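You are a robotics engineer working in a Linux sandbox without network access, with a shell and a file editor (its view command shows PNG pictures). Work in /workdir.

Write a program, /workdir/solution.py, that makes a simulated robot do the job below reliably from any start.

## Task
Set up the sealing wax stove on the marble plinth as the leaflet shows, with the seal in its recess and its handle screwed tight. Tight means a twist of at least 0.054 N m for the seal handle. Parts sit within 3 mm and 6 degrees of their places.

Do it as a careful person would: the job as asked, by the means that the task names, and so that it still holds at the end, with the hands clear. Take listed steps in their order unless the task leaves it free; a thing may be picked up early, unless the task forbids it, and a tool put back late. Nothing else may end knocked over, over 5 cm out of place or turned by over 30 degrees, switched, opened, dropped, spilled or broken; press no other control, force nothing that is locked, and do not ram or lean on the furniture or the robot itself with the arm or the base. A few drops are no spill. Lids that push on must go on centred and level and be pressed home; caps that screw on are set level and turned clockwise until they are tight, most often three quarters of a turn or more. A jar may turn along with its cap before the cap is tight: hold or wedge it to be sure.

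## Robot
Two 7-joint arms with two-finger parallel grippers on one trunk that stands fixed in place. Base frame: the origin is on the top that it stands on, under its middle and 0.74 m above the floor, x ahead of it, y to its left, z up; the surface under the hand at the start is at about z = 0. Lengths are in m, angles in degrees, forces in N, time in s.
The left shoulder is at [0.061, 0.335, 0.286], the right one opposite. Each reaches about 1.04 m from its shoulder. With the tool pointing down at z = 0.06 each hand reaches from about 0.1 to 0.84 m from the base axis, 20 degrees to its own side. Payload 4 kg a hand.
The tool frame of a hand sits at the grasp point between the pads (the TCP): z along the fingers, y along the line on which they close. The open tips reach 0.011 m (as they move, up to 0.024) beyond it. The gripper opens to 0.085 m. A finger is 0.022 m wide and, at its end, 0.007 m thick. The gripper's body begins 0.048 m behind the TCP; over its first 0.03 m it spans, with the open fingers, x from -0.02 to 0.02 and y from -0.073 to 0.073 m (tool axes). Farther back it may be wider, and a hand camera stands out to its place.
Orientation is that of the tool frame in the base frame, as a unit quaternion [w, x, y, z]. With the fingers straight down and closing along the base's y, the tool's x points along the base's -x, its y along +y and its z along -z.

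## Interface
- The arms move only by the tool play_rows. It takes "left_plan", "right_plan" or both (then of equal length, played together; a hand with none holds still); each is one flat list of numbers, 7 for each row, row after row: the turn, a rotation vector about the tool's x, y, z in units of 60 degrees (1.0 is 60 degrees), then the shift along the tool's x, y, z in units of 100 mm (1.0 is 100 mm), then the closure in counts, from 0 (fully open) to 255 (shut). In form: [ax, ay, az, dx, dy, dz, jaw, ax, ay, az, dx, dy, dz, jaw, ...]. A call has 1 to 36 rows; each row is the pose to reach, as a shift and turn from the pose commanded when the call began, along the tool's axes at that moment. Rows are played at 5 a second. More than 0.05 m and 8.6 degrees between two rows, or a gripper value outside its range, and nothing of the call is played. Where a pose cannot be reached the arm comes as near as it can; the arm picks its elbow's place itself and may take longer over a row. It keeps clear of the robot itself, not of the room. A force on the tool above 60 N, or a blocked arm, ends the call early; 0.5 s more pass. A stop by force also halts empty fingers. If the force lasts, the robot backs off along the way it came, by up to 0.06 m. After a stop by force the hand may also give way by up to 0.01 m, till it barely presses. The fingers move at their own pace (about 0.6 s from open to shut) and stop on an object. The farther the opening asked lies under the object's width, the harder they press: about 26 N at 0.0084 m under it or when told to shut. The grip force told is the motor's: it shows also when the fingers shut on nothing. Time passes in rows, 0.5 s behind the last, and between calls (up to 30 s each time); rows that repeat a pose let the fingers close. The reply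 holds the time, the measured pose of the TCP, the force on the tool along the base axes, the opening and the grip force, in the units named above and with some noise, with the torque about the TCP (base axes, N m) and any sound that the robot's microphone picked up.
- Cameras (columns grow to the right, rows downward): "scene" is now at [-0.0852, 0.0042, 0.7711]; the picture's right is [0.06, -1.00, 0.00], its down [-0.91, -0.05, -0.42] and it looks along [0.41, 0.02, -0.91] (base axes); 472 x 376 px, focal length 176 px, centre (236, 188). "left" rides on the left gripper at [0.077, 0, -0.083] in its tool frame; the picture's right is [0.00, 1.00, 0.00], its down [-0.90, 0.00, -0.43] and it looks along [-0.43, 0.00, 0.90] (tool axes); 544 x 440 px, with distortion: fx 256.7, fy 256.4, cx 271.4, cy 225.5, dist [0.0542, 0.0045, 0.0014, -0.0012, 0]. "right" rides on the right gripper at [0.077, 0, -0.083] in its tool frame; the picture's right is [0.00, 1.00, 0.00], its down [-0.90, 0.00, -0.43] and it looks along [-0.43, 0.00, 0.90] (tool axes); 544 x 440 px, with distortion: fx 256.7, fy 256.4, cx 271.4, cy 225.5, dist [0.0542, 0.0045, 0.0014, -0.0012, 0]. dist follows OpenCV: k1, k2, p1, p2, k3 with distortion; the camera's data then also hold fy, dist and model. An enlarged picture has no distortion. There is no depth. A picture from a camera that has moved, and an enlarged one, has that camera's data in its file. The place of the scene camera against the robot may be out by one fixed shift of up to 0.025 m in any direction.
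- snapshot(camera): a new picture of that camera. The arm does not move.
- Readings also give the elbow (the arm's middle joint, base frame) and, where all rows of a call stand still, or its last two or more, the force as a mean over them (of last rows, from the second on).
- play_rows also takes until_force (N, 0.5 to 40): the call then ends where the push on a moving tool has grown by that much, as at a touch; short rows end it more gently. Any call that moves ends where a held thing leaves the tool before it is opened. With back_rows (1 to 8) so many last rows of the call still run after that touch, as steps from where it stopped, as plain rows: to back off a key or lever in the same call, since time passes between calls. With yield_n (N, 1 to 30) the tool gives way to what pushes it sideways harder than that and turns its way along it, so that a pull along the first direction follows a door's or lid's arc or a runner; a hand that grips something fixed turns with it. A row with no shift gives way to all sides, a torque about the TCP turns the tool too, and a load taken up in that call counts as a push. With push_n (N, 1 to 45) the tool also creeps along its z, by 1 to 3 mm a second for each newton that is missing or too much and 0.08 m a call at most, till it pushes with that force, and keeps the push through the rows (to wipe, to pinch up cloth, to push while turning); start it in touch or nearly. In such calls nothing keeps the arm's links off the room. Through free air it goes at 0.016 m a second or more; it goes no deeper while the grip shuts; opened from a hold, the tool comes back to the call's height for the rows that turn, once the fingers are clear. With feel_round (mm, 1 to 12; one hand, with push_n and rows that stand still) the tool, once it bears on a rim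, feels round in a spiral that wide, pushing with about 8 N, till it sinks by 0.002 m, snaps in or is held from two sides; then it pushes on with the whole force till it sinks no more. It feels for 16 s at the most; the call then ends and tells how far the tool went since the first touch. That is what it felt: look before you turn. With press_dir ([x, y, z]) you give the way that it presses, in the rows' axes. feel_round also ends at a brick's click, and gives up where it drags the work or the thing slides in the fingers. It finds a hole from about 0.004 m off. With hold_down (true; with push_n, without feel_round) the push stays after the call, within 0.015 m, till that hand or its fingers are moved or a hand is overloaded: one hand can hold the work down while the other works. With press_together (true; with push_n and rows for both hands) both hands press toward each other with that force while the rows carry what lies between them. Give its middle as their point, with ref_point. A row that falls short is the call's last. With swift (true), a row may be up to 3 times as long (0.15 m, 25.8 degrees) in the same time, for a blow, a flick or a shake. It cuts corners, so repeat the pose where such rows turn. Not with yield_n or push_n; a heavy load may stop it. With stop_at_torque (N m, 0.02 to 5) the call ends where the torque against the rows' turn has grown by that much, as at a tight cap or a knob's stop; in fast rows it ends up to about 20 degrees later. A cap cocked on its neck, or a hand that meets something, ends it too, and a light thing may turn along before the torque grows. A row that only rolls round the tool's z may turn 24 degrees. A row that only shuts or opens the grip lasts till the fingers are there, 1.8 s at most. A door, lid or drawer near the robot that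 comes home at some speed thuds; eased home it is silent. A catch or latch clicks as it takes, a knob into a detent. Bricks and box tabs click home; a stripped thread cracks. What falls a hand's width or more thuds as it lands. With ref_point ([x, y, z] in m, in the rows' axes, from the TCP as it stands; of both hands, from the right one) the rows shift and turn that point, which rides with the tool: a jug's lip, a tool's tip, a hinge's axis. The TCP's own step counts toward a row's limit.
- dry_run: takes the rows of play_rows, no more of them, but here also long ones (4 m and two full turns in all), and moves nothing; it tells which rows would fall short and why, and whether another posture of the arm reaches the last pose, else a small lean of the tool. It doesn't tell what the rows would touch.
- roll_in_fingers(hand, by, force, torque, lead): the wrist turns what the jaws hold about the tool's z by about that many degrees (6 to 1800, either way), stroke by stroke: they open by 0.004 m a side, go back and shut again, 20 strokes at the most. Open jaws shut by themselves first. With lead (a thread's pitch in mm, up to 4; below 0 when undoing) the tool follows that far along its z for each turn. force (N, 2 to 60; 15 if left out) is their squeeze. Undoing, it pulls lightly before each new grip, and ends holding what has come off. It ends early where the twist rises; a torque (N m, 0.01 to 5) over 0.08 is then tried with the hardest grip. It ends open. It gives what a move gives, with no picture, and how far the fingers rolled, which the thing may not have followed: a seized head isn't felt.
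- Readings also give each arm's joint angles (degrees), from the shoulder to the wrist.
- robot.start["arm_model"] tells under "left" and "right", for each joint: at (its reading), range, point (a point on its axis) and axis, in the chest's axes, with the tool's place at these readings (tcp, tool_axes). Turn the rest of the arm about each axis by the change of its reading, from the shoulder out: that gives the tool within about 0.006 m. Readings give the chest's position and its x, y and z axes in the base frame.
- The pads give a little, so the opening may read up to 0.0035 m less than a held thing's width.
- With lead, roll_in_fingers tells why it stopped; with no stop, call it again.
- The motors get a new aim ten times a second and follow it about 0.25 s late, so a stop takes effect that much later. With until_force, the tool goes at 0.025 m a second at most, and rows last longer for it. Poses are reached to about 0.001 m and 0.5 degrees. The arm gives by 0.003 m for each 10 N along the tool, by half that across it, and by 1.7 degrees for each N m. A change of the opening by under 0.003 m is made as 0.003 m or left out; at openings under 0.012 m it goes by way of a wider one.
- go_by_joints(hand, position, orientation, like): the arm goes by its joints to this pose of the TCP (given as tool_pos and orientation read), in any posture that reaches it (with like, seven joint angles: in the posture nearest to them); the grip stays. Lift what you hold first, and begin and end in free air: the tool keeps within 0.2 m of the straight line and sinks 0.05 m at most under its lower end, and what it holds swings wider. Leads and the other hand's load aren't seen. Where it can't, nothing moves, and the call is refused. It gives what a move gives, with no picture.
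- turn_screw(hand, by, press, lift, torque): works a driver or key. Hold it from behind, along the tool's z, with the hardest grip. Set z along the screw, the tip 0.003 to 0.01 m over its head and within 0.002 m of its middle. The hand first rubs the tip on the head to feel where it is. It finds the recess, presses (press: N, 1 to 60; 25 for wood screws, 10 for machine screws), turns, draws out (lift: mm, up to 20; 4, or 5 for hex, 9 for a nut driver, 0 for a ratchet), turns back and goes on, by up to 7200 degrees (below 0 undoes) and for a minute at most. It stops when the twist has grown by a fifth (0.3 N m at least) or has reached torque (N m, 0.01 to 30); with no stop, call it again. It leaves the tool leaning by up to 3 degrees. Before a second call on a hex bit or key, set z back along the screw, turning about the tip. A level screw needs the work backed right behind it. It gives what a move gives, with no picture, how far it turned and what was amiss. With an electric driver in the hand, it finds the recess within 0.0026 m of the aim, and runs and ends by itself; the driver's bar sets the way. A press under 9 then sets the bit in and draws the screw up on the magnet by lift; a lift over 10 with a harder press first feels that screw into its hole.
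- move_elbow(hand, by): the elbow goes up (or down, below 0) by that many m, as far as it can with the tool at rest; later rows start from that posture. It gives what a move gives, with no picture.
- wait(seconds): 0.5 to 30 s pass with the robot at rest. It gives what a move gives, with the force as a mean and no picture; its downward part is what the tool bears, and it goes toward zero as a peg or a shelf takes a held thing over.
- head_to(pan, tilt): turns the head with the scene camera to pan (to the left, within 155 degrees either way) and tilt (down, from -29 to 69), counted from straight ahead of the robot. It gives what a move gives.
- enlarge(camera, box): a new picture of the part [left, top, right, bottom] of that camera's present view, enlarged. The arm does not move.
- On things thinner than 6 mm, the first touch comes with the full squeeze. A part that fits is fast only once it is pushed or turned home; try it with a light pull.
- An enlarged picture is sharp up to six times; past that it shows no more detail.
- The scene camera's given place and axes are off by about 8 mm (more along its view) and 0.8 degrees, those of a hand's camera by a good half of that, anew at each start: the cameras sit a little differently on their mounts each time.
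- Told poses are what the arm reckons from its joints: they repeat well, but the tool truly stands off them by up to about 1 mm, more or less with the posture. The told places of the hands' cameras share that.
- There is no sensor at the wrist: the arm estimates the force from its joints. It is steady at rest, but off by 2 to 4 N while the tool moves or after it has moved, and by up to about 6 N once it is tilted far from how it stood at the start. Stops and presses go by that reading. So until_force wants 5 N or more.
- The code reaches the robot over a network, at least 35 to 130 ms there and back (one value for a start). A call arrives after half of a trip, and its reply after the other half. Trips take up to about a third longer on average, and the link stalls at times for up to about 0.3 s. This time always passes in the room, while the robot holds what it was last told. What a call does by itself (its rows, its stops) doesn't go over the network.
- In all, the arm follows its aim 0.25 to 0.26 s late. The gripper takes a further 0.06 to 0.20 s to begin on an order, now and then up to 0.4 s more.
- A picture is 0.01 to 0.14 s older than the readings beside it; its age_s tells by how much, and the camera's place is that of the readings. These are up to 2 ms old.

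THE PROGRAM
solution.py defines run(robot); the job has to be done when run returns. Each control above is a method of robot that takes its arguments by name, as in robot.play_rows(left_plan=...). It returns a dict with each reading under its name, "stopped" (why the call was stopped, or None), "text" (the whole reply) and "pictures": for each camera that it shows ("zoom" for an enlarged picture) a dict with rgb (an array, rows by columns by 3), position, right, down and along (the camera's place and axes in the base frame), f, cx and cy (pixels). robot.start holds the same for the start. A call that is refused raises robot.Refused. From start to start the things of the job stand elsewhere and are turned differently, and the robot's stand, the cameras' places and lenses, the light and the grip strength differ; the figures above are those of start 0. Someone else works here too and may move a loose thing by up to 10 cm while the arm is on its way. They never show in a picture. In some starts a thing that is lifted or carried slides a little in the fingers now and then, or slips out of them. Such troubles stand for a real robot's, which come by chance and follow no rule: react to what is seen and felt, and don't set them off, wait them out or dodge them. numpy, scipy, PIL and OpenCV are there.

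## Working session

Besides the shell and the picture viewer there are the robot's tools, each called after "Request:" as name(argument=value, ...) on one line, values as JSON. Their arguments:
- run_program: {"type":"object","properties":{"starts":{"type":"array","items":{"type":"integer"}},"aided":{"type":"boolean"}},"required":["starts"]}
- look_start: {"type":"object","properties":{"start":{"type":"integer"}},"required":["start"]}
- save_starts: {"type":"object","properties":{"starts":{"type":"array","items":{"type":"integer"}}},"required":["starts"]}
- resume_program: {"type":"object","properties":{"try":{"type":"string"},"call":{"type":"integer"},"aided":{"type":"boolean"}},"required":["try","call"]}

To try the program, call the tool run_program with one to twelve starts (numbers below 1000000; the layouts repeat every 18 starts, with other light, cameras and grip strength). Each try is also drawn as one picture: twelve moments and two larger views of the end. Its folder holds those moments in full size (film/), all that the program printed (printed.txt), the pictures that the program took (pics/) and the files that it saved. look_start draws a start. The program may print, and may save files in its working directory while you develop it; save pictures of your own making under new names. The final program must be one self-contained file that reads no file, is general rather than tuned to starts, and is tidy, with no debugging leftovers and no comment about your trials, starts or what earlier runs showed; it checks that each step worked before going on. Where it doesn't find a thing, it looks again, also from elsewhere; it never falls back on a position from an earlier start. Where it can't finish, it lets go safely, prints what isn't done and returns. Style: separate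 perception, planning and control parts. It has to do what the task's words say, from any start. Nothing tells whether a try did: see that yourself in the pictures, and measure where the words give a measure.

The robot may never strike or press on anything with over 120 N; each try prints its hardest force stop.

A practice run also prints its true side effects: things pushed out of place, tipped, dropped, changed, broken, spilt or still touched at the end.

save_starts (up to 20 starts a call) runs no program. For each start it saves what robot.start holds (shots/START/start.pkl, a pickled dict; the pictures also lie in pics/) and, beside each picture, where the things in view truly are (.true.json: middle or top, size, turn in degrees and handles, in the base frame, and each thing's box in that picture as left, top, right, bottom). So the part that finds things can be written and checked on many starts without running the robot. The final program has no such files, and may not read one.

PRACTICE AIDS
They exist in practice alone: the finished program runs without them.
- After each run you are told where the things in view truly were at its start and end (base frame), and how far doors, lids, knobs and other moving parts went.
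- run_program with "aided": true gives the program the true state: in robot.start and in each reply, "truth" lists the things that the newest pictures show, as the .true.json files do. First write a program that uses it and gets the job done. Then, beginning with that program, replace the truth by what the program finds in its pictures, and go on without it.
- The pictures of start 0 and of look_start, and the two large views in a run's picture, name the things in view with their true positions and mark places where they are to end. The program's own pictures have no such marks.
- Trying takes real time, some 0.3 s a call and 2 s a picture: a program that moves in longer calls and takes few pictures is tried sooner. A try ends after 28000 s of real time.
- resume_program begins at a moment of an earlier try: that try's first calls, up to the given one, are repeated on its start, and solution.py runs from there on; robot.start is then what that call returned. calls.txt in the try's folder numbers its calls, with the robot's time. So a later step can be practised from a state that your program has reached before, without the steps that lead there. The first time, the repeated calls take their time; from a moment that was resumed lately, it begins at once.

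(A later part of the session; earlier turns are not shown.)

```bash
cd /workdir && ls -la . src dev && wc -l src/*.py && cat src/10_geometry.py
```

```text
.:
total 120
drwxr-xr-x  8 agent agent  4096 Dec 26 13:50 .
drwxr-xr-x 22 root  root   4096 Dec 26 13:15 ..
drwxr-xr-x  2 agent agent  4096 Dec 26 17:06 dev
drwxr-xr-x  2 agent agent  4096 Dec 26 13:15 pics
drwxr-xr-x 42 agent agent  4096 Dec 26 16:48 runs
drwxr-xr-x 23 agent agent  4096 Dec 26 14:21 shots
-rw-r--r--  1 agent agent 87296 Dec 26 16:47 solution.py
drwxr-xr-x  2 agent agent  4096 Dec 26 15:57 src
drwxr-xr-x  3 agent agent  4096 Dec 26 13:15 start0

dev:
total 10484
drwxr-xr-x 2 agent agent    4096 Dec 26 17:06 .
drwxr-xr-x 8 agent agent    4096 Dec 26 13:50 ..
-rw-r--r-- 1 agent agent     969 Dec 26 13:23 a.py
-rw-r--r-- 1 agent agent     395 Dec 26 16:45 build.py
-rw-r--r-- 1 agent agent    1252 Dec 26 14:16 c1.py
-rw-r--r-- 1 agent agent     184 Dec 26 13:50 cal11.npy
-rw-r--r-- 1 agent agent    1727 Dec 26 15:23 env.py
-rw-r--r-- 1 agent agent   10290 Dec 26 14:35 exp10.py
-rw-r--r-- 1 agent agent    8776 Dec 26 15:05 exp12.py
-rw-r--r-- 1 agent agent    9423 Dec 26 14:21 exp8.py
-rw-r--r-- 1 agent agent 2324047 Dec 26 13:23 g1.png
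-rw-r--r-- 1 agent agent 2398220 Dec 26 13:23 g2.png
-rw-r--r-- 1 agent agent    5977 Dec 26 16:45 hooks.py
-rw-r--r-- 1 agent agent    3777 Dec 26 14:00 kin0.py
-rw-r--r-- 1 agent agent    1542 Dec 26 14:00 lib0.py
-rw-r--r-- 1 agent agent    4141 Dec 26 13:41 m1.py
-rw-r--r-- 1 agent agent    3469 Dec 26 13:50 m2.py
-rw-r--r-- 1 agent agent    1559 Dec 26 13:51 m3.py
-rw-r--r-- 1 agent agent     596 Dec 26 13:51 m4.py
-rw-r--r-- 1 agent agent    2379 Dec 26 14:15 m5.py
-rw-r--r-- 1 agent agent    1966 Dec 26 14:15 m6.py
-rw-r--r-- 1 agent agent     348 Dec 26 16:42 par.sh
-rw-r--r-- 1 agent agent    1442 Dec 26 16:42 rec.py
-rw-r--r-- 1 agent agent    1611 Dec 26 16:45 replay.py
-rw-r--r-- 1 agent agent    3171 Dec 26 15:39 scene0.pkl
-rw-r--r-- 1 agent agent    3171 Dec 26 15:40 scene1.pkl
-rw-r--r-- 1 agent agent    3171 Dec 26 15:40 scene10.pkl
-rw-r--r-- 1 agent agent    3171 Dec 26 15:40 scene11.pkl
-rw-r--r-- 1 agent agent    3171 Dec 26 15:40 scene12.pkl
-rw-r--r-- 1 agent agent    3171 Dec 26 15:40 scene13.pkl
-rw-r--r-- 1 agent agent    3171 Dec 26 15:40 scene14.pkl
-rw-r--r-- 1 agent agent    3171 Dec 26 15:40 scene2.pkl
-rw-r--r-- 1 agent agent    3171 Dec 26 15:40 scene3.pkl
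-rw-r--r-- 1 agent agent    3171 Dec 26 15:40 scene5.pkl
-rw-r--r-- 1 agent agent    3171 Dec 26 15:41 scene6.pkl
-rw-r--r-- 1 agent agent    3171 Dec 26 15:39 scene7.pkl
-rw-r--r-- 1 agent agent     478 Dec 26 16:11 sheet.py
-rw-r--r-- 1 agent agent     397 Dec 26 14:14 show.py
-rw-r--r-- 1 agent agent    1192 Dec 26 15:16 t1.py
-rw-r--r-- 1 agent agent    1404 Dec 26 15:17 t2.py
-rw-r--r-- 1 agent agent     314 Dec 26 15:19 t3.py
-rw-r--r-- 1 agent agent    1660 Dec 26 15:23 t4.py
-rw-r--r-- 1 agent agent    1260 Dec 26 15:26 t5.py
-rw-r--r-- 1 agent agent    1381 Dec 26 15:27 t6.py
-rw-r--r-- 1 agent agent     875 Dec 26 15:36 t7.py
-rw-r--r-- 1 agent agent    2458 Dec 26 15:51 t8.py
-rw-r--r-- 1 agent agent    1031 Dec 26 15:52 t9.py
-rw-r--r-- 1 agent agent     344 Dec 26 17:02 tr.sh
-rw-r--r-- 1 agent agent     893 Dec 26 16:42 u1.py
-rw-r--r-- 1 agent agent    1028 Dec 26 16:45 u2.py
-rw-r--r-- 1 agent agent     661 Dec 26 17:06 u3.py
-rw-r--r-- 1 agent agent 1562668 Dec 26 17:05 v.png
-rw-r--r-- 1 agent agent 1933079 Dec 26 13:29 v0.png
-rw-r--r-- 1 agent agent 1917859 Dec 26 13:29 v1.png
-rw-r--r-- 1 agent agent  354258 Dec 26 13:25 v2.png

src:
total 100
drwxr-xr-x 2 agent agent  4096 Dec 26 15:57 .
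drwxr-xr-x 8 agent agent  4096 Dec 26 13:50 ..
-rw-r--r-- 1 agent agent 15631 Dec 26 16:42 10_geometry.py
-rw-r--r-- 1 agent agent 14105 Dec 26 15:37 20_perception.py
-rw-r--r-- 1 agent agent  9548 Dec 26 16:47 25_scene.py
-rw-r--r-- 1 agent agent 17007 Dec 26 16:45 30_planning.py
-rw-r--r-- 1 agent agent  6789 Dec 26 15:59 40_control.py
-rw-r--r-- 1 agent agent 18238 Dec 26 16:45 50_job.py
  379 src/10_geometry.py
  255 src/20_perception.py
  162 src/25_scene.py
  338 src/30_planning.py
  170 src/40_control.py
  365 src/50_job.py
 1669 total
"""Sets up the sealing wax stove as its leaflet shows.

The file has five parts: shapes, perception, planning, control and the job itself.
Lengths are in metres (shape tables in millimetres), angles in degrees, poses 4 x 4 matrices.
"""
from collections import namedtuple
from contextlib import suppress
from dataclasses import dataclass, field
from functools import cached_property, lru_cache
from itertools import islice, product

import cv2
import numpy as np
from scipy.spatial import ConvexHull
from scipy.spatial.transform import Rotation

MM = 1e-3
X, Y, Z = np.eye(3)


# ======================================================================================
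# Shapes: poses, solids, and the things of the job
# ======================================================================================

def shift(offset):
    pose = np.eye(4)
    pose[:3, 3] = offset
    return pose


def at(x, y, z):
    return shift(np.array([x, y, z]) * MM)


def turn(axis, degrees=1.0):
    """The pose that turns about axis by degrees times the length of axis."""
    pose = np.eye(4)
    pose[:3, :3] = cv2.Rodrigues(np.radians(np.asarray(axis, float) * degrees))[0]
    return pose


def turn_about(point, axis, degrees=1.0):
    return shift(point) @ turn(axis, degrees) @ shift(-np.asarray(point))


def inverse(pose):
    result = np.eye(4)
    result[:3, :3] = pose[:3, :3].T
    result[:3, 3] = -pose[:3, 3] @ pose[:3, :3]
    return result


def carry(pose, points):
    return points @ pose[:3, :3].T + pose[:3, 3]


def length(vectors):
    return np.sqrt(np.square(vectors).sum(-1))


def unit(vectors):
    return vectors / (length(vectors)[..., None] + 1e-12)


def angle_between(a, b):
    return np.degrees(np.arccos(np.clip((unit(a) * unit(b)).sum(-1), -1, 1)))


def rotation_vector(pose):
    return Rotation.from_matrix(pose[..., :3, :3]).as_rotvec(degrees=True)


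def heading(vector):
    return np.degrees(np.arctan2(vector[..., 1], vector[..., 0]))


def wrap(degrees, period=360.0):
    return (degrees + period / 2) % period - period / 2


def aligning(a, b):
    """The axis and angle of the least turn that brings direction a onto direction b."""
    axis = np.cross(a, b)
    if length(axis) < 1e-9:
        axis = np.cross(a, X if abs(a[0]) < 0.9 else Y)
    return unit(axis), angle_between(a, b)


def spread(low, high, spacing):
    """The middles of equal cells, about spacing long, between low and high."""
    count = max(1, round((high - low) / spacing))
    return low + (np.arange(count) + 0.5) * (high - low) / count


def span(low, high, spacing):
    """Equal steps, spacing long at most, from low to high."""
    return np.linspace(low, high, int(np.ceil((high - low) / spacing)) + 1)


class Solid:
    """A simple body within a shape. An edge point has a tangent and the normals of two faces."""

    def __init__(self, colour, frame):
        self.colour, self.frame, self.into = colour, frame, inverse(frame)

    def distance(self, points):
        return self.own_distance(carry(self.into, points))

    def edges(self, eye):
        points, *directions = self.own_edges(carry(self.into, eye))
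        return [carry(self.frame, points)] + [d @ self.frame[:3, :3].T for d in directions]

    def surface(self, spacing):
        points = self.own_surface(spacing)
        return carry(self.frame, points)


def outside(a, b):
    """The distance from a corner's two faces, given the signed distance from each."""
    return np.where((a > 0) & (b > 0), np.hypot(a, b), np.maximum(a, b))


class Round(Solid):
    """A body turned about its z, from (z, radius) pairs."""

    def __init__(self, colour, profile, frame=np.eye(4)):
        super().__init__(colour, frame)
        self.z, self.r = np.array(profile, float).T * MM

    def own_distance(self, p):
        radial = np.hypot(p[..., 0], p[..., 1]) - np.interp(p[..., 2], self.z, self.r)
        return outside(radial, np.maximum(self.z[0] - p[..., 2], p[..., 2] - self.z[-1]))

    def side(self, z, phi):
        """Points of the turned side, with the slope's direction and the normal at them."""
        k = np.clip(np.searchsorted(self.z, z) - 1, 0, len(self.z) - 2)
        slope = (np.diff(self.r) / np.diff(self.z))[k][:, None]
        out = np.stack([np.cos(phi), np.sin(phi), 0 * phi], 1)
        points = out * np.interp(z, self.z, self.r)[:, None] + np.outer(z, Z)
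        return points, unit(out * slope + Z), unit(out - slope * Z)

    def ring(self, k):
        """The edge points round the profile's kth corner, and whether that is one of the two rims."""
        count = int(np.clip(self.r[k] / MM * 3, 10, 48))
        phi = spread(0, 2 * np.pi, 2 * np.pi / count)
        (points, _, below), (_, _, above) = (self.side(np.full(count, self.z[k] + d), phi) for d in (-1e-7, 1e-7))
        rim = np.full(count, k in (0, len(self.z) - 1))
        if rim[0]:
            above = np.tile(Z if k else -Z, (count, 1))
        return points, unit(np.cross(Z, below)), below, above, rim

    @cached_property
    def rings(self):
        return [np.concatenate(column) for column in zip(*map(self.ring, range(len(self.z))))]

    def own_edges(self, eye):
        *rings, rim = self.rings
        facing = [((eye - rings[0]) * normals).sum(1) > 0 for normals in rings[2:]]
        rings = [column[rim | (facing[0] != facing[1])] for column in rings]
        z = spread(self.z[0], self.z[-1], 2 * MM)
        radius = np.interp(z, self.z, self.r)
        slope = (np.interp(z + 1e-6, self.z, self.r) - radius) / 1e-6
        cosine = (radius + slope * (eye[2] - z)) / (np.hypot(eye[0], eye[1]) + 1e-9)
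        z, half = z[abs(cosine) < 0.9], np.arccos(cosine[abs(cosine) < 0.9])
        points, tangents, normals = self.side(np.r_[z, z], np.arctan2(eye[1], eye[0]) + np.r_[half, -half])
        lean = 0.01 * unit(eye - points)
        limbs = (points, tangents, normals + lean, normals - lean)
        return [np.vstack(pair) for pair in zip(rings, limbs)]

    def own_surface(self, spacing):
        rings = [(z, np.interp(z, self.z, self.r)) for z in np.union1d(self.z, span(*self.z[[0, -1]], spacing))]
        rings += [(self.z[end], r) for end in (0, -1) for r in spread(0, self.r[end], spacing)]
        return np.array([(r * np.cos(phi), r * np.sin(phi), z) for z, r in rings
                         for phi in spread(0, 2 * np.pi, min(spacing / r, np.pi / 4))])


class Block(Solid):
    """A box about the origin of its frame, with the edges along its z rounded."""

    def __init__(self, colour, size, frame, rounding=0.0):
        super().__init__(colour, frame)
        self.half, self.rounding = np.array(size, float) * MM / 2, rounding * MM

    def own_distance(self, p):
        x, y = (abs(p[..., k]) - self.half[k] + self.rounding for k in (0, 1))
        return outside(outside(x, y) - self.rounding, abs(p[..., 2]) - self.half[2])

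    @cached_property
    def creases(self):
        rows = []
        for along, a, b in ((X, Y, Z), (Y, X, Z), (Z, X, Y))[:2 if self.rounding else 3]:
            reach = self.half @ along - self.rounding
            for sa, sb, t in product((-1, 1), (-1, 1), spread(-reach, reach, max(2 * MM, reach / 12))):
                rows.append(((sa * a + sb * b) * self.half + t * along, along, sa * a, sb * b))
        return list(np.array(rows).transpose(1, 0, 2))

    def own_edges(self, eye):
        return self.creases

    def own_surface(self, spacing):
        points = np.array(list(product(*(span(-half, half, spacing) for half in self.half))))
        points = points[(abs(points) > self.half - 1e-6).any(1)]
        core = np.clip(points[:, :2], self.rounding - self.half[:2], self.half[:2] - self.rounding)
        beyond = points[:, :2] - core
        points[:, :2] = core + unit(beyond) * np.minimum(length(beyond), self.rounding)[:, None]
        return points


@dataclass(eq=False)
class Shape:
    """Solids less holes.

    order: how often it repeats about its z (0: every turn looks alike).
    mark: the colour that gives it away in a picture, with that patch's middle and radius.
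    rests: the tilts about its y at which it lies on a level floor.
    leans: (tilt, spin about its z) pairs in which it may lean on a step.
    """
    name: str
    solids: list
    holes: list = field(default_factory=list)
    order: int = 1
    mark: tuple = None
    rests: tuple = (0,)
    leans: tuple = ()

    def distance(self, points):
        result = np.min([solid.distance(points) for solid in self.solids], 0)
        for hole in self.holes:
            result = np.maximum(result, -hole.distance(points))
        return result

    @cached_property
    def skin(self):
        """Points all over the surface, closer together on the smaller solids."""
        sizes = [length(np.ptp(solid.surface(1.0), axis=0)) for solid in self.solids]
        return np.vstack([solid.surface(max(4 * MM, size / 12)) for solid, size in zip(self.solids, sizes)])

    @cached_property
    def middle(self):
        return (self.skin.min(0) + self.skin.max(0)) / 2

    @cached_property
    def radius(self):
        return length(self.skin - self.middle).max()

    def nearest_rest(self, up):
        """Of the shape's own directions that point up when it rests, the nearest to up."""
        spins = range(0, 360, 360 // self.order) if self.order else [heading(up)]
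        ups = [carry(turn(Z, spin) @ turn(Y, tilt), Z) for tilt, spin in product(self.rests, spins)]
        return max(ups, key=lambda rest: rest @ up)

    def edges(self, eye):
        """The edge points that show from eye: points, tangents, outward, colours, on the outline."""
        columns = []
        for solid in self.solids + self.holes:
            points, tangents, first, second = solid.edges(eye)
            hollow = solid in self.holes
            first = -first if hollow else first
            facing = [np.einsum("ij,ij->i", normal, eye - points) > 0 for normal in (first, second)]
            shown = facing[1] & (second[:, 2] ** 2 > 0.9) if hollow else facing[0] | facing[1]
            outline = facing[0] != facing[1]
            for other in self.solids:
                if not hollow and other is not solid and other.colour == solid.colour:
                    outline[outline] = ~meets(other, points[outline], points[outline] - eye)
            colours = np.full(len(points), solid.colour)
            columns.append([c[shown] for c in (points, tangents, first + second, colours, outline)])
        columns = [np.concatenate(column) for column in zip(*columns)]
        shown = ~meets(self, columns[0], eye - columns[0])
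        return [column[shown] for column in columns]


def meets(body, points, directions):
    """Which of the rays from the points run into the body."""
    return body.distance(points[:, None] + unit(directions)[:, None] * RAY_STEPS[:, None]).min(1) < -0.1 * MM


RAY_STEPS = np.r_[0.5, 1, 2, 3.5, np.arange(5, 30, 3), np.arange(32, 115, 6)] * MM
BLUE, WHITE, DARK, BRASS, WOOD, TAN, PURPLE, MIRROR = range(8)

# The plinth's own frame: x runs from the ring to the recess, z = 0 is its underside.
RING_X, RECESS_X, PLINTH_TOP = -35, 52, 24
CORNERS = [(-21, -21), (-21, 21), (21, 21), (21, -21)]
BOARD_TOP = 11 * MM

BOARD = Shape("board", [Block(BLUE, (280, 800, 11), at(0, 0, 5.5))])
HOLDER = Shape("pillar holder", [Block(TAN, (30, 30, 12), at(0, 0, 6), 3)], [Round(TAN, [(2, 3.4), (12, 3.4)])])
STAND = Shape("plate stand", [Block(TAN, (36, 36, 12), at(0, 0, 6), 3)])
REST = Shape("spoon rest", [Block(TAN, (60, 60, 12), at(0, 0, 6), 3)], [Round(TAN, [(0, 14.4), (12, 14.4)])])
PEG = Shape("peg", [Round(TAN, [(0, 3.5), (13, 3.5)])])
# What is built onto the board, in the board's own frame.
FITTINGS = [(HOLDER, at(x, y, 11)) for x, y in product((-80, -10), (240, 300))]
FITTINGS += [(STAND, at(20, 160, 11)), (REST, at(30, -260, 11)), (PEG, at(-76, -248, 11))]

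PLINTH = Shape(
    "plinth",
    [Block(WHITE, (170, 100, 24), at(0, 0, 12), 8),
     Round(BRASS, [(24, 21.8), (29, 21.8)], at(RING_X, 0, 0)),
     Block(PURPLE, (24.9, 24.9, 0.1), at(RECESS_X, 0, 17.95))],
    [Round(BRASS, [(24, 19.6), (29, 19.6)], at(RING_X, 0, 0)),
     Block(WHITE, (24.9, 24.9, 6), at(RECESS_X, 0, 21))]
    + [Round(WHITE, [(14, 3.4), (24, 3.4)], at(RING_X + x, y, 0)) for x, y in CORNERS],
    mark=(WHITE, (0, 0, 24), 55))
TEA_LIGHT = Shape(
    "tea light",
    [Round(MIRROR, [(0, 19), (15.9, 18.99)]), Round(WHITE, [(15.9, 19), (16, 19)])],
    order=0, mark=(WHITE, (0, 0, 16), 19), rests=(0, 90), leans=((20, 0),))
PILLAR = Shape(
    "pillar",
    [Round(BRASS, [(0, 2), (1.5, 3), (9, 3)]), Round(BRASS, [(9, 6), (57, 6)]),
     Round(BRASS, [(57, 3), (64.5, 3), (66, 2)])],
    order=0, mark=(BRASS, (0, 0, 33), 9), rests=(0, 90), leans=((75, 0),))
PLATE = Shape(
    "plate", [Block(DARK, (58, 58, 8), at(0, 0, 4), 4)],
    [Round(DARK, [(0, 14.4), (8, 14.4)])] + [Round(DARK, [(0, 3.74), (8, 3.74)], at(x, y, 0)) for x, y in CORNERS],
    order=4, mark=(DARK, (0, 0, 8), 30), leans=((15, 0),))
SPOON = Shape(
    "spoon",
    [Round(BRASS, [(-9.1, 7.9), (-5.2, 12.2), (0, 13.6)]), Round(BRASS, [(0, 18), (2.1, 18)]),
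     Round(BRASS, [(0, 1.9), (22.8, 1.9)], at(-16, 0, 2.3) @ turn(Y, -74.7)),
     Round(WOOD, [(37.7, 4.5), (50, 6.2), (82.8, 6.2), (88, 4)], at(0, 0, 8.7) @ turn(Y, -90))],
    mark=(PURPLE, (0, 0, 5), 11), rests=(9,), leans=((0, 0), (17, 0)))
HEAD = Shape(
    "seal head",
    [Block(BRASS, (24, 24, 14), at(0, 0, 7)), Round(BRASS, [(14, 8.3), (17, 8.3)]),
     Round(BRASS, [(17, 4.15), (25.8, 4.15), (27, 3)])],
    order=4, mark=(BRASS, (0, 0, 9), 13), rests=(0, 90, 125, 180), leans=((20, 45), (35, 0), (65, 0)))
HANDLE = Shape(
    "seal handle",
    [Round(BRASS, [(0, 9.3), (13.9, 9.3)]),
     Round(WOOD, [(13.9, 8.5), (24, 6.2), (32, 8.7), (40, 11.2), (48, 14.1), (56, 14.45), (62, 14.45),
                  (66, 14.1), (70, 11.2), (75, 3.9)])],
    order=0, mark=(WOOD, (0, 0, 52), 15), rests=(0, 84), leans=((74, 0), (96, 0)))


def tip_reach(gap):
    """How far the finger tips stand beyond the tool's point; they swing forward as they close."""
    return (11 + np.sqrt(57 ** 2 - (gap / MM / 2 - 5) ** 2) - np.sqrt(57 ** 2 - 37.5 ** 2)) * MM


def pads(gap):
    half, tip = gap / MM / 2, tip_reach(gap) / MM
    return [Block(DARK, (22, 39, 7.5), at(0, side * (half + 3.75), tip - 19.5) @ turn(X, 90), 4) for side in (-1, 1)]


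def fingers(gap):
    half, tip = gap / MM / 2, tip_reach(gap) / MM
    links = [(Block(DARK, (18, 9, 34), at(0, side * (half + 10), tip - 24)),
              Block(DARK, (36, 38, 20), at(0, side * (half + 14), tip - 51))) for side in (-1, 1)]
    return pads(gap) + [link for pair in links for link in pair]


PALM = [Block(DARK, (38, 146, 58), at(0, 0, -77)), Round(DARK, [(-190, 42), (-106, 38)]),
        Round(DARK, [(-330, 48), (-190, 46)]), Block(DARK, (26, 34, 38), at(-44, 0, -104)),
        Block(DARK, (66, 40, 44), at(68, 0, -104)), Block(DARK, (50, 90, 32), at(56, 0, -158))]


@lru_cache(maxsize=None)
def hand(gap_mm):
    """The hand with its camera and wrist in the tool frame, for an opening in whole millimetres."""
    return Shape("hand", fingers(gap_mm * MM) + PALM)


@dataclass(eq=False)
class Thing:
    """A shape at a pose. views are the pictures in which it has been seen there."""
    shape: Shape
    pose: np.ndarray
    views: list = field(default_factory=list)

    @property
    def middle(self):
        return carry(self.pose, self.shape.middle)

    @property
    def bottom(self):
        return carry(self.pose, self.shape.skin)[:, 2].min()

    def distance(self, points):
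        return self.shape.distance(carry(inverse(self.pose), points))
```

```bash
cd /workdir && cat src/00*.py 2>/dev/null; cat src/20_perception.py
```

```text
# ======================================================================================
# Perception: fitting the shapes to the edges in the hand cameras' pictures
# ======================================================================================

# Tones are (brightness, red over blue, green over both) as logarithms, counted from the board's blue.
TONES = {
    BLUE: ((-2.0, -0.5, -0.12), (0.9, 0.28, 0.12)),
    WHITE: ((0.2, 0.33, -0.10), (3.0, 0.92, 0.10)),
    DARK: ((-3.0, 0.25, -0.12), (0.3, 0.85, 0.10)),
    BRASS: ((-2.0, 0.10, 0.11), (3.0, 4.00, 2.00)),
    WOOD: ((-2.0, 0.85, -0.16), (0.7, 1.90, 0.04)),
    TAN: ((0.0, 0.90, 0.02), (3.0, 1.70, 0.17)),
    PURPLE: ((-2.0, -0.2, -2.00), (1.0, 0.90, -0.20)),
    MIRROR: ((-9.0, -9.0, -9.00), (9.0, 9.00, 9.00)),
}
TONE_SOFTNESS = np.array([0.4, 0.16, 0.06], np.float32)
CAMERA_MOUNT = at(77, 0, -83) @ turn(Y, -25.4) @ turn(Z, 90)
PICTURE_SIZE, PICTURE_MIDDLE = np.array([544, 440]), np.array([271.4, 225.5])
PICTURE_FOCAL, PICTURE_BULGE = 256.5, 0.0542

Edges = namedtuple("Edges", "points pixels normals colours outline weights")


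def tones(rgb):
    red, green, blue = cv2.split(np.log(rgb + np.float32(4)))
    return cv2.merge([green, red - blue, green - (red + blue) / 2])


def board_blue(rgb):
    """The tone of the board in a picture of which it fills a good part."""
    all_tones = tones(cv2.blur(rgb.astype(np.float32), (3, 3))).reshape(-1, 3)
    return np.median(all_tones[all_tones[:, 1] < np.percentile(all_tones[:, 1], 8) + 0.15], 0)


def sample(image, pixels):
    flat = pixels.astype(np.float32).reshape(len(pixels), -1, 2)
    values = cv2.remap(image, flat, None, cv2.INTER_LINEAR, borderMode=cv2.BORDER_REPLICATE)
    return values.reshape(pixels.shape[:-1] + image.shape[2:])


def contrast(a, b):
    """How plainly two colours differ, from 0 to 1."""
    difference = length(a - b) / (length(a + b) / 2 + 30)
    return difference ** 2 / (difference ** 2 + 0.1 ** 2)


@dataclass
class Camera:
    """What is learnt about a hand's camera: its pose on the tool and the board's tone in it."""
    mount: np.ndarray
    blue: np.ndarray = None

    def box(self, tool, point, radius):
        """The part of the picture that shows a ball about point, or None if that is out of view."""
        x, y, depth = carry(inverse(tool @ self.mount), point)
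        if depth < 0.03:
            return None
        slant = np.array([x, y]) / depth
        middle = PICTURE_MIDDLE + PICTURE_FOCAL * slant * (1 + PICTURE_BULGE * slant @ slant)
        size = PICTURE_FOCAL * radius / depth
        if (middle < size / 2).any() or (middle > PICTURE_SIZE - size / 2).any():
            return None
        half = np.clip(size * (1 + slant @ slant / 2), 37, 180) * np.array([1.23, 1])
        middle = np.clip(middle, half + 1, PICTURE_SIZE - half - 1)
        return [*(middle - half), *(middle + half)]


class View:
    """An enlarged picture, with the pose of the camera that took it."""

    def __init__(self, picture, camera, tool, gap=None):
        self.pose = tool @ camera.mount
        self.eye, self.into = self.pose[:3, 3], inverse(self.pose)
        self.focal, self.centre = float(picture["f"]), np.array([picture["cx"], picture["cy"]], float)
        self.rgb = cv2.GaussianBlur(picture["rgb"].astype(np.float32), (0, 0), 0.8)
        self.size, self.blue, self.maps = np.array(self.rgb.shape[1::-1]), camera.blue, {}
        self.open = np.ones(self.rgb.shape[:2], np.uint8)
        for solid in fingers(gap) + PALM[:1] if gap is not None else []:
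            corners = self.project(carry(tool, solid.surface(1.0)))
            cv2.fillConvexPoly(self.open, cv2.convexHull(corners.astype(np.int32)), 0)
        self.open = cv2.erode(self.open, np.ones((7, 7), np.uint8))

    def project(self, points):
        local = carry(self.into, points)
        return self.focal * local[..., :2] / np.maximum(local[..., 2:], 0.01) + self.centre

    def onto_level(self, pixels, height):
        """Where the rays of the pixels meet a level."""
        slant = (np.asarray(pixels) - self.centre) / self.focal
        rays = slant @ self.pose[:3, :2].T + self.pose[:3, 2]
        return self.eye + rays * (height - self.eye[2]) / np.minimum(rays[..., 2:], -0.05)

    def scale(self, point):
        """Pixels a metre at this point."""
        return self.focal / max(carry(self.into, point)[2], 0.01)

    def shows(self, pixels):
        column, row = np.clip(pixels, 0, self.size - 1).astype(int).T
        return ((pixels > 2) & (pixels < self.size - 3)).all(1) & (self.open[row, column] > 0)

    def likeness(self, colour):
        """How much each pixel looks like the colour, from 0 to 1."""
        if colour not in self.maps:
            low, high = np.array(TONES[colour], np.float32)
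            tone = tones(self.rgb) - self.blue
            inside = np.minimum(tone - low, high - tone) / TONE_SOFTNESS
            self.maps[colour] = np.clip(inside.min(2) + 0.5, 0, 1).astype(np.float32)
        return self.maps[colour]

    def own_colour(self, colours, pixels):
        result = np.zeros(pixels.shape[:-1], np.float32)
        for colour in set(colours):
            result[colours == colour] = sample(self.likeness(colour), pixels[colours == colour])
        return result

    def edges(self, shape, pose, others=()):
        """The shape's edge points that should show in this picture."""
        points, tangents, outward, colours, outline = shape.edges(carry(inverse(pose), self.eye))
        points, tangents, outward = carry(pose, points), tangents @ pose[:3, :3].T, outward @ pose[:3, :3].T
        pixels = self.project(points)
        along, out = (self.project(points + MM * d) - pixels for d in (tangents, outward))
        normals = unit(along[:, ::-1] * [1, -1])
        normals *= np.where((normals * out).sum(1) < 0, -1, 1)[:, None]
        middle, shown = carry(pose, shape.middle), self.shows(pixels)
        for other in others:
            if length(other.middle - middle) < other.shape.radius + shape.radius + 0.06:
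                shown[shown] = ~meets(other, points[shown], self.eye - points[shown])
        foreshortening = np.minimum(length(along) / (self.scale(middle) * MM), 1)
        weights = foreshortening * np.where(outline, 1, 0.4) * np.where(colours == MIRROR, 0.3, 1)
        return Edges(*(c[shown] for c in (points, pixels, normals, colours, outline, weights)))

    def evidence(self, edges, pixels, side):
        """How well each edge point is borne out at the pixels, looking side pixels to either side."""
        step = side * edges.normals[:, None]
        inner, outer = pixels - step, pixels + step
        own, other = self.own_colour(edges.colours, inner), self.own_colour(edges.colours, outer)
        colour = own * (1 - 0.5 * other * edges.outline[:, None])
        return contrast(sample(self.rgb, inner), sample(self.rgb, outer)) * (0.1 + 0.9 * colour)

    def slide(self, shape, pose, reach, others=()):
        """The best score of the shape when moved across the picture by up to reach, and that move."""
        edges, scale = self.edges(shape, pose, others), self.scale(carry(pose, shape.middle))
        if len(edges.points) < 12:
            return 0.0, np.zeros(3)
        edges = Edges(*(column[::1 + len(edges.points) // 130] for column in edges))
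        side = max(1.5, min(0.06 * shape.radius, reach / 2) * scale)
        steps = side * np.arange(-(count := int(reach * scale / side + 0.5)), count + 1)
        moves = np.stack(np.meshgrid(steps, steps), -1).reshape(-1, 2)
        scores = edges.weights @ self.evidence(edges, edges.pixels[:, None] + moves, side)
        scores *= (1 - 0.05 * (length(moves) / (reach * scale)) ** 2) / (edges.weights.sum() + 3)
        return scores.max(), self.pose[:3, :2] @ moves[scores.argmax()] / scale

    def nearest_edges(self, edges, reach):
        """For each edge point: how many pixels outward the picture's edge lies, and how plain it is."""
        count, side = int(reach / 0.6) + 2, 1.2
        offsets = 0.6 * np.arange(-count, count + 1)
        pixels = edges.pixels[:, None] + offsets[:, None] * edges.normals[:, None]
        across, along = side * edges.normals[:, None], 1.5 * edges.normals[:, None, ::-1] * [1, -1]
        inner, outer = (sum(sample(self.rgb, pixels + sign * across + k * along) for k in (-1, 0, 1)) / 3
                        for sign in (-1, 1))
        slope = length(inner - outer)
        peak = (slope[:, 1:-1] >= slope[:, :-2]) & (slope[:, 1:-1] > slope[:, 2:])
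        plain = np.sqrt(contrast(inner, outer) * self.evidence(edges, pixels, 3.0))[:, 1:-1] * peak
        best = (plain * np.exp(-(offsets[1:-1] / reach) ** 2)).argmax(1)
        rows = np.arange(len(best))
        before, top, after = (slope[rows, best + k] for k in range(3))
        fine = np.clip((before - after) / (2 * (before - 2 * top + after) - 1e-6), -0.5, 0.5)
        return offsets[best + 1] + 0.6 * fine, plain[rows, best]

    def support(self, shape, pose, others=()):
        """The share of the shape's edges that the picture shows where they should be."""
        edges = self.edges(shape, pose, others)
        if len(edges.points) < 12:
            return None
        near = max(1.0, 0.45 * MM * self.scale(carry(pose, shape.middle)))
        offsets, plain = self.nearest_edges(edges, 2 * near)
        return edges.weights @ (plain * np.exp(-(offsets / near) ** 2 / 2)) / (edges.weights.sum() + 3)

    @cached_property
    def ridges(self):
        """The pixels on the picture's edges, and how plain each is."""
        grey = np.log(cv2.GaussianBlur(self.rgb, (0, 0), 0.8).mean(2) + 25)
        slopes = [cv2.Sobel(grey, cv2.CV_32F, *order, scale=1 / 8) for order in ((1, 0), (0, 1))]
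        steepness = np.hypot(*slopes)
        faintest = 1e4 * max(0.008, 2.5 * np.median(steepness))
        lines = cv2.Canny(*(np.int16(1e4 * slope) for slope in slopes), faintest, 1.7 * faintest, L2gradient=True)
        rows, columns = np.nonzero(lines * self.open)
        return np.c_[columns, rows], np.tanh(steepness[rows, columns] / 0.025)

    def explained(self, shape, pose, others=()):
        """The share of the picture's edges of the shape's colour near it that the shape accounts for."""
        edges, middle = self.edges(shape, pose, others), carry(pose, shape.middle)
        pixels, plain = self.ridges
        coloured = cv2.dilate(self.likeness(shape.solids[0].colour), np.ones((5, 5)))[pixels[:, 1], pixels[:, 0]]
        near = (length(pixels - self.project(middle)) < 1.5 * shape.radius * self.scale(middle)) & (coloured > 0.5)
        offsets = (pixels[near, None] - edges.pixels) / (MM * self.scale(middle))
        across = (offsets * edges.normals).sum(2)
        match = np.exp(-(across / 0.8) ** 2 - (length(offsets) / 2.5) ** 4).max(1, initial=0)
        return plain[near] @ match / (plain[near].sum() + 1)


Fit = namedtuple("Fit", "pose support")


def fit(shape, guess, views, slack, reach=0.0, others=(), axes=np.eye(3)):
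    """The pose near guess at which the shape's edges lie on those in the views.

    slack says how far the pose is likely to lie from guess: along the three axes (mm) and about
    them (degrees). All views but the last may be off by a shift of their own, as the arm is.
    """
    pose, start = guess, carry(guess, shape.middle)
    shifts = np.array([view.slide(shape, guess, reach, others)[1] if reach else np.zeros(3) for view in views])
    pose, shifts = shift(shifts[-1]) @ pose, shifts - shifts[-1]
    stiffness = np.kron(np.eye(2), axes.T) / (np.asarray(slack) * np.repeat([MM, np.pi / 180], 3))[:, None]
    count = 3 + 3 * len(views)
    for width in np.array([2.2, 1.6, 1.1, 0.8, 0.6, 0.5]) * MM * (1 + shape.radius / 0.05):
        middle, sights = carry(pose, shape.middle), []
        for k, view in enumerate(views):
            edges = view.edges(shape, shift(shifts[k]) @ pose, others)
            if len(edges.points) >= 12:
                pixels = max(2.0, width * view.scale(middle))
                offsets, plain = view.nearest_edges(edges, pixels)
                gradient = np.stack([((view.project(edges.points + 1e-5 * axis) - edges.pixels) * edges.normals).sum(1)
                                     for axis in (X, Y, Z)], 1) / 1e-5
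                rows = np.zeros((len(offsets), count + 3))
                rows[:, :6] = np.hstack([gradient, np.cross(edges.points - middle - shifts[k], gradient)])
                rows[:, 6 + 3 * k:9 + 3 * k] = gradient
                weights = edges.weights * plain * 60 / (edges.weights.sum() + 30)
                sights.append((rows[:, :count], offsets, weights, pixels / 3))
        prior = np.eye(count) / (1.5 * MM)
        prior[:6, :6] = stiffness
        strayed = np.r_[middle - start, np.radians(rotation_vector(pose @ inverse(guess))), shifts[:-1].ravel()]
        step = np.zeros(count)
        for softness in (2, 1.4, 1, 1):
            normal, pull = prior.T @ prior, -prior.T @ prior @ strayed
            for rows, offsets, weights, noise in sights:
                weighted = rows.T * weights / (1 + ((offsets - rows @ step) / (softness * noise)) ** 2) ** 2
                normal, pull = normal + weighted @ rows, pull + weighted @ offsets
            step = np.linalg.solve(normal, pull)
        pose = shift(step[:3]) @ turn_about(middle, np.degrees(step[3:6])) @ pose
        shifts[:-1] += step[6:].reshape(-1, 3)
    supports = [view.support(shape, shift(offset) @ pose, others) for view, offset in zip(views, shifts)]
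    return Fit(pose, [support or 0.0 for support in supports])


def calibrate(picture, camera, gap):
    """The camera's true pose on the tool, from where the open finger pads show in its picture."""
    view = View(picture, camera, np.eye(4))
    shape = Shape("pads", pads(gap))
    guesses = [shift(depth * MM * view.pose[:3, 2]) for depth in range(-12, 13, 3)]
    guess = max(guesses, key=lambda pose: view.slide(shape, pose, 10 * MM)[0])
    found = fit(shape, guess, [view], (10, 10, 10, 0.5, 0.5, 0.5), 10 * MM)
    return inverse(found.pose) @ camera.mount, found.support[0]
```

```bash
cd /workdir && cat src/25_scene.py
```

```text
# The heights at which parts rest on these; a pillar's pin hangs down into its holder.
FLAT_TOPS = {PLINTH: 35 * MM, STAND: 23 * MM, REST: 23 * MM, HOLDER: 13 * MM}


class Scene:
    """What is known to be on the table, and how to find a thing among the rest."""

    def __init__(self):
        self.board, self.things = None, []
        self.leaflet_ends = [-310, 310]  # mm to either side of the board's middle

    def find_board(self, views):
        """Places the board and its fittings; tells whether the views bear them out."""
        points = []
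        for view in views:
            blue = ((view.likeness(BLUE) > 0.5) * view.open).astype(np.uint8)
            rows, columns = np.nonzero(cv2.morphologyEx(blue, cv2.MORPH_OPEN, np.ones((15, 15))))
            points.append(view.onto_level(np.c_[columns, rows], BOARD_TOP))
        middle, size, angle = cv2.minAreaRect(np.vstack(points)[:, :2].astype(np.float32))
        guess = shift([*middle, 0]) @ turn(Z, wrap(angle + 90 * (size[0] > size[1]), 180))
        pose = fit(BOARD, guess, views, (30, 30, 0.5, 0.1, 0.1, 3)).pose

        def score(board):
            return np.mean([max(view.slide(shape, board @ place, 8 * MM)[0] for view in views)
                            for shape, place in FITTINGS])

        self.board = Thing(BOARD, max((pose, pose @ turn(Z, 180)), key=score))
        self.things = [Thing(shape, self.board.pose @ place) for shape, place in FITTINGS]
        return score(self.board.pose)

    def leaflet_room(self):
        """The room behind the board that is left to the leaning leaflet."""
        low, high = self.leaflet_ends
        sheet = Block(WHITE, (40, high - low, 300), at(158, (low + high) / 2, 0) @ turn(Y, 27) @ at(20, 0, 150))
        return Thing(Shape("leaflet", [sheet]), shift(self.board.pose[:3, 3]))

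    def record(self, thing, pose, views):
        """Notes where a thing is seen to lie. The leaflet can't be there too."""
        thing.pose, thing.views = pose, views
        self.things = self.others(thing) + [thing]
        x, y, _ = (carry(pose, thing.shape.skin) - self.board.pose[:3, 3]).T / MM
        low, high = self.leaflet_ends
        self.leaflet_ends = [max([low, *y[(x > 145) & (y < -150)] + 35]), min([high, *y[(x > 145) & (y > 150)] - 35])]

    def others(self, *left_out):
        return [thing for thing in self.things if thing not in left_out]

    def on_board(self, points, margin=0.0):
        local = carry(inverse(self.board.pose), points)
        return (abs(local[..., :2]) < BOARD.solids[0].half[:2] - margin).all(-1)

    def in_work_area(self, points):
        x, y, _ = np.moveaxis(points - self.board.pose[:3, 3], -1, 0)
        return (x > -0.32) & (x < 0.20) & (abs(y) < 0.50)

    def floors(self, points):
        """The height of the table, or of the board or a flat top on it, under each point."""
        heights = BOARD_TOP * self.on_board(points)
        for thing in self.things:
            if thing.shape in FLAT_TOPS:
                local = carry(inverse(thing.pose), points * [1, 1, 0] + 20 * MM * Z)
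                heights = np.where(thing.shape.solids[0].distance(local) < 0, FLAT_TOPS[thing.shape], heights)
        return heights

    def near_step(self, point, radius):
        """Whether the floor's height changes within radius of the point."""
        around = point + np.array([carry(turn(Z, yaw), (radius + 3 * MM) * X) for yaw in range(0, 360, 20)])
        return np.ptp(self.floors(np.vstack([around, point]))) > 0

    def patches(self, shape, view, others):
        """The pixels that look most like the shape's mark, and belong to none of the others."""
        colour, _, radius = shape.mark
        grid = np.stack(np.meshgrid(*map(np.arange, view.size)), -1)
        places = view.onto_level(grid, BOARD_TOP)
        free = view.open * (self.on_board(places, 3 * MM) if colour == WHITE else self.in_work_area(places))
        for other in others:
            for solid in other.shape.solids:
                if solid.colour == colour or (solid.colour, colour) == (TAN, BRASS):
                    corners = view.project(carry(other.pose, solid.surface(0.01)))
                    cv2.fillConvexPoly(free, cv2.convexHull(corners.astype(np.int32)), 0)
        free = cv2.erode(free, np.ones((5, 5)))
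        size = radius * MM * view.scale(places[tuple(view.size[::-1] // 2)])
        likeness = cv2.morphologyEx(view.likeness(colour), cv2.MORPH_CLOSE, np.ones((int(0.8 * size) | 1,) * 2)) * free
        response = cv2.GaussianBlur(likeness, (0, 0), 0.6 * size) - cv2.GaussianBlur(likeness, (0, 0), 1.3 * size)
        peaks = (response >= cv2.dilate(response, np.ones((int(size) | 1,) * 2))) & (response > 0.06)
        return grid[peaks][np.argsort(-response[peaks])[:5]]

    def guesses(self, shape, view, pixel, step):
        """The poses in which the shape may lie with its mark at this pixel."""
        mark, place = np.array(shape.mark[1]) * MM, view.onto_level(pixel, 2 * BOARD_TOP)
        floor = self.floors(place) if shape is not PLINTH else BOARD_TOP
        leans = shape.leans if self.near_step(place, 1.5 * shape.radius) else ()
        for tilt, spin in [*product(shape.rests, [0]), *leans]:
            rest = turn(Y, -tilt) @ turn(Z, spin)
            height = floor + carry(rest, mark)[2] - carry(rest, shape.skin)[:, 2].min()
            period = 360 if tilt % 180 else 360 / shape.order if shape.order else step
            for yaw in spread(0, period, step):
                yield shift(view.onto_level(pixel, height)) @ turn(Z, yaw) @ rest @ shift(-mark)

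    def spot(self, shape, views, others):
        """Rough poses at which the shape may be, the likeliest first."""
        found, step = [], 9 if shape is PLINTH else 24
        for view in views:
            groups = [self.guesses(shape, view, pixel, step) for pixel in self.patches(shape, view, others)]
            if shape is TEA_LIGHT:  # off the board, only its outline tells it from the white table
                grid = np.array(list(product(span(0.05, 0.6, 0.03), span(-0.6, 0.6, 0.03), [0])))
                groups.append(map(shift, grid[self.in_work_area(grid) & ~self.on_board(grid)]))
            for guesses in groups:
                slides = [(*view.slide(shape, guess, 0.6 * shape.radius), guess) for guess in guesses]
                score, offset, guess = max(slides, key=lambda slide: slide[0])
                found.append((score, shift(offset) @ guess))
        distinct = []
        for _, pose in sorted(found, key=lambda entry: -entry[0]):
            middle = carry(pose, shape.middle)
            if all(length(middle - carry(other, shape.middle)) > min(shape.radius, 0.03) for other in distinct):
                distinct.append(pose)
        return distinct

    def recognise(self, shape, rough, views, others):
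        """How the shape lies near a rough pose, whichever way round, by enlarged views of that place."""
        pixel = views[-1].project(carry(rough, np.array(shape.mark[1]) * MM))
        guesses = list(self.guesses(shape, views[-1], pixel, 6 if shape is PLINTH else 12))
        reach = 6 * MM + 0.2 * shape.radius
        scores = [sum(view.slide(shape, guess, reach)[0] for view in views) for guess in guesses]
        ranked = [guesses[k] for k in np.argsort(scores)[::-1]]
        tilts = [round(guess[2, 2], 2) for guess in ranked]
        best = [guess for k, guess in enumerate(ranked) if tilts[:k].count(tilts[k]) < 2]

        def merit(found):
            return np.mean([support * view.explained(shape, found.pose, others)
                            for view, support in zip(views, found.support)])

        return max((self.settle(shape, guess, views, others) for guess in [rough] + best), key=merit)

    def settle(self, shape, guess, views, others):
        """Fits a thing at rest: freely at first, then on its floor, and flat unless it leans on a step."""
        reach = 6 * MM + 0.2 * shape.radius
        if shape is PLINTH:
            guess = shift([*guess[:2, 3], BOARD_TOP]) @ turn(Z, heading(guess[:3, 0]))
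            close = fit(shape, guess, views, (3, 3, 0.5, 0.2, 0.2, 2), 0, others)
            far = fit(shape, guess, views, (20, 20, 0.5, 0.2, 0.2, 15), reach, others)
            return far if far.support[-1] > close.support[-1] + 0.08 else close
        thing = Thing(shape, fit(shape, guess, views, (20, 20, 2, 8, 8, 15), reach, others).pose)
        rest = shape.nearest_rest(thing.pose[2, :3])
        axis, lean = aligning(thing.pose[:3, :3] @ rest, Z)
        too_level_to_lean = rest[2] == 1 and np.radians(lean) * 2 * shape.radius < 0.75 * BOARD_TOP
        flat = too_level_to_lean or not self.near_step(thing.middle, shape.radius)
        if flat:
            thing.pose = turn_about(thing.middle, axis, lean) @ thing.pose
        drop = min(np.unique(self.floors(carry(thing.pose, shape.skin))) - thing.bottom, key=abs)
        if abs(drop) < 14 * MM:
            ray = thing.middle - views[-1].eye
            thing.pose = shift(ray * drop / min(ray[2], -0.5 * length(ray))) @ thing.pose
        return fit(shape, thing.pose, views, (20, 20, 0.4, *[0.3 if flat else 3] * 2, 10), 3 * MM, others)

    def is_real(self, shape, found, others, expected):
        """Whether the newest view bears a fit out, and it takes up no other thing's room."""
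        skin = carry(found.pose, shape.skin)
        inside = max(np.mean(other.distance(skin) < -2 * MM) for other in others)
        return found.support[-1] > (0.28 if expected else 0.4 if shape is HEAD else 0.48) and inside < 0.1
```

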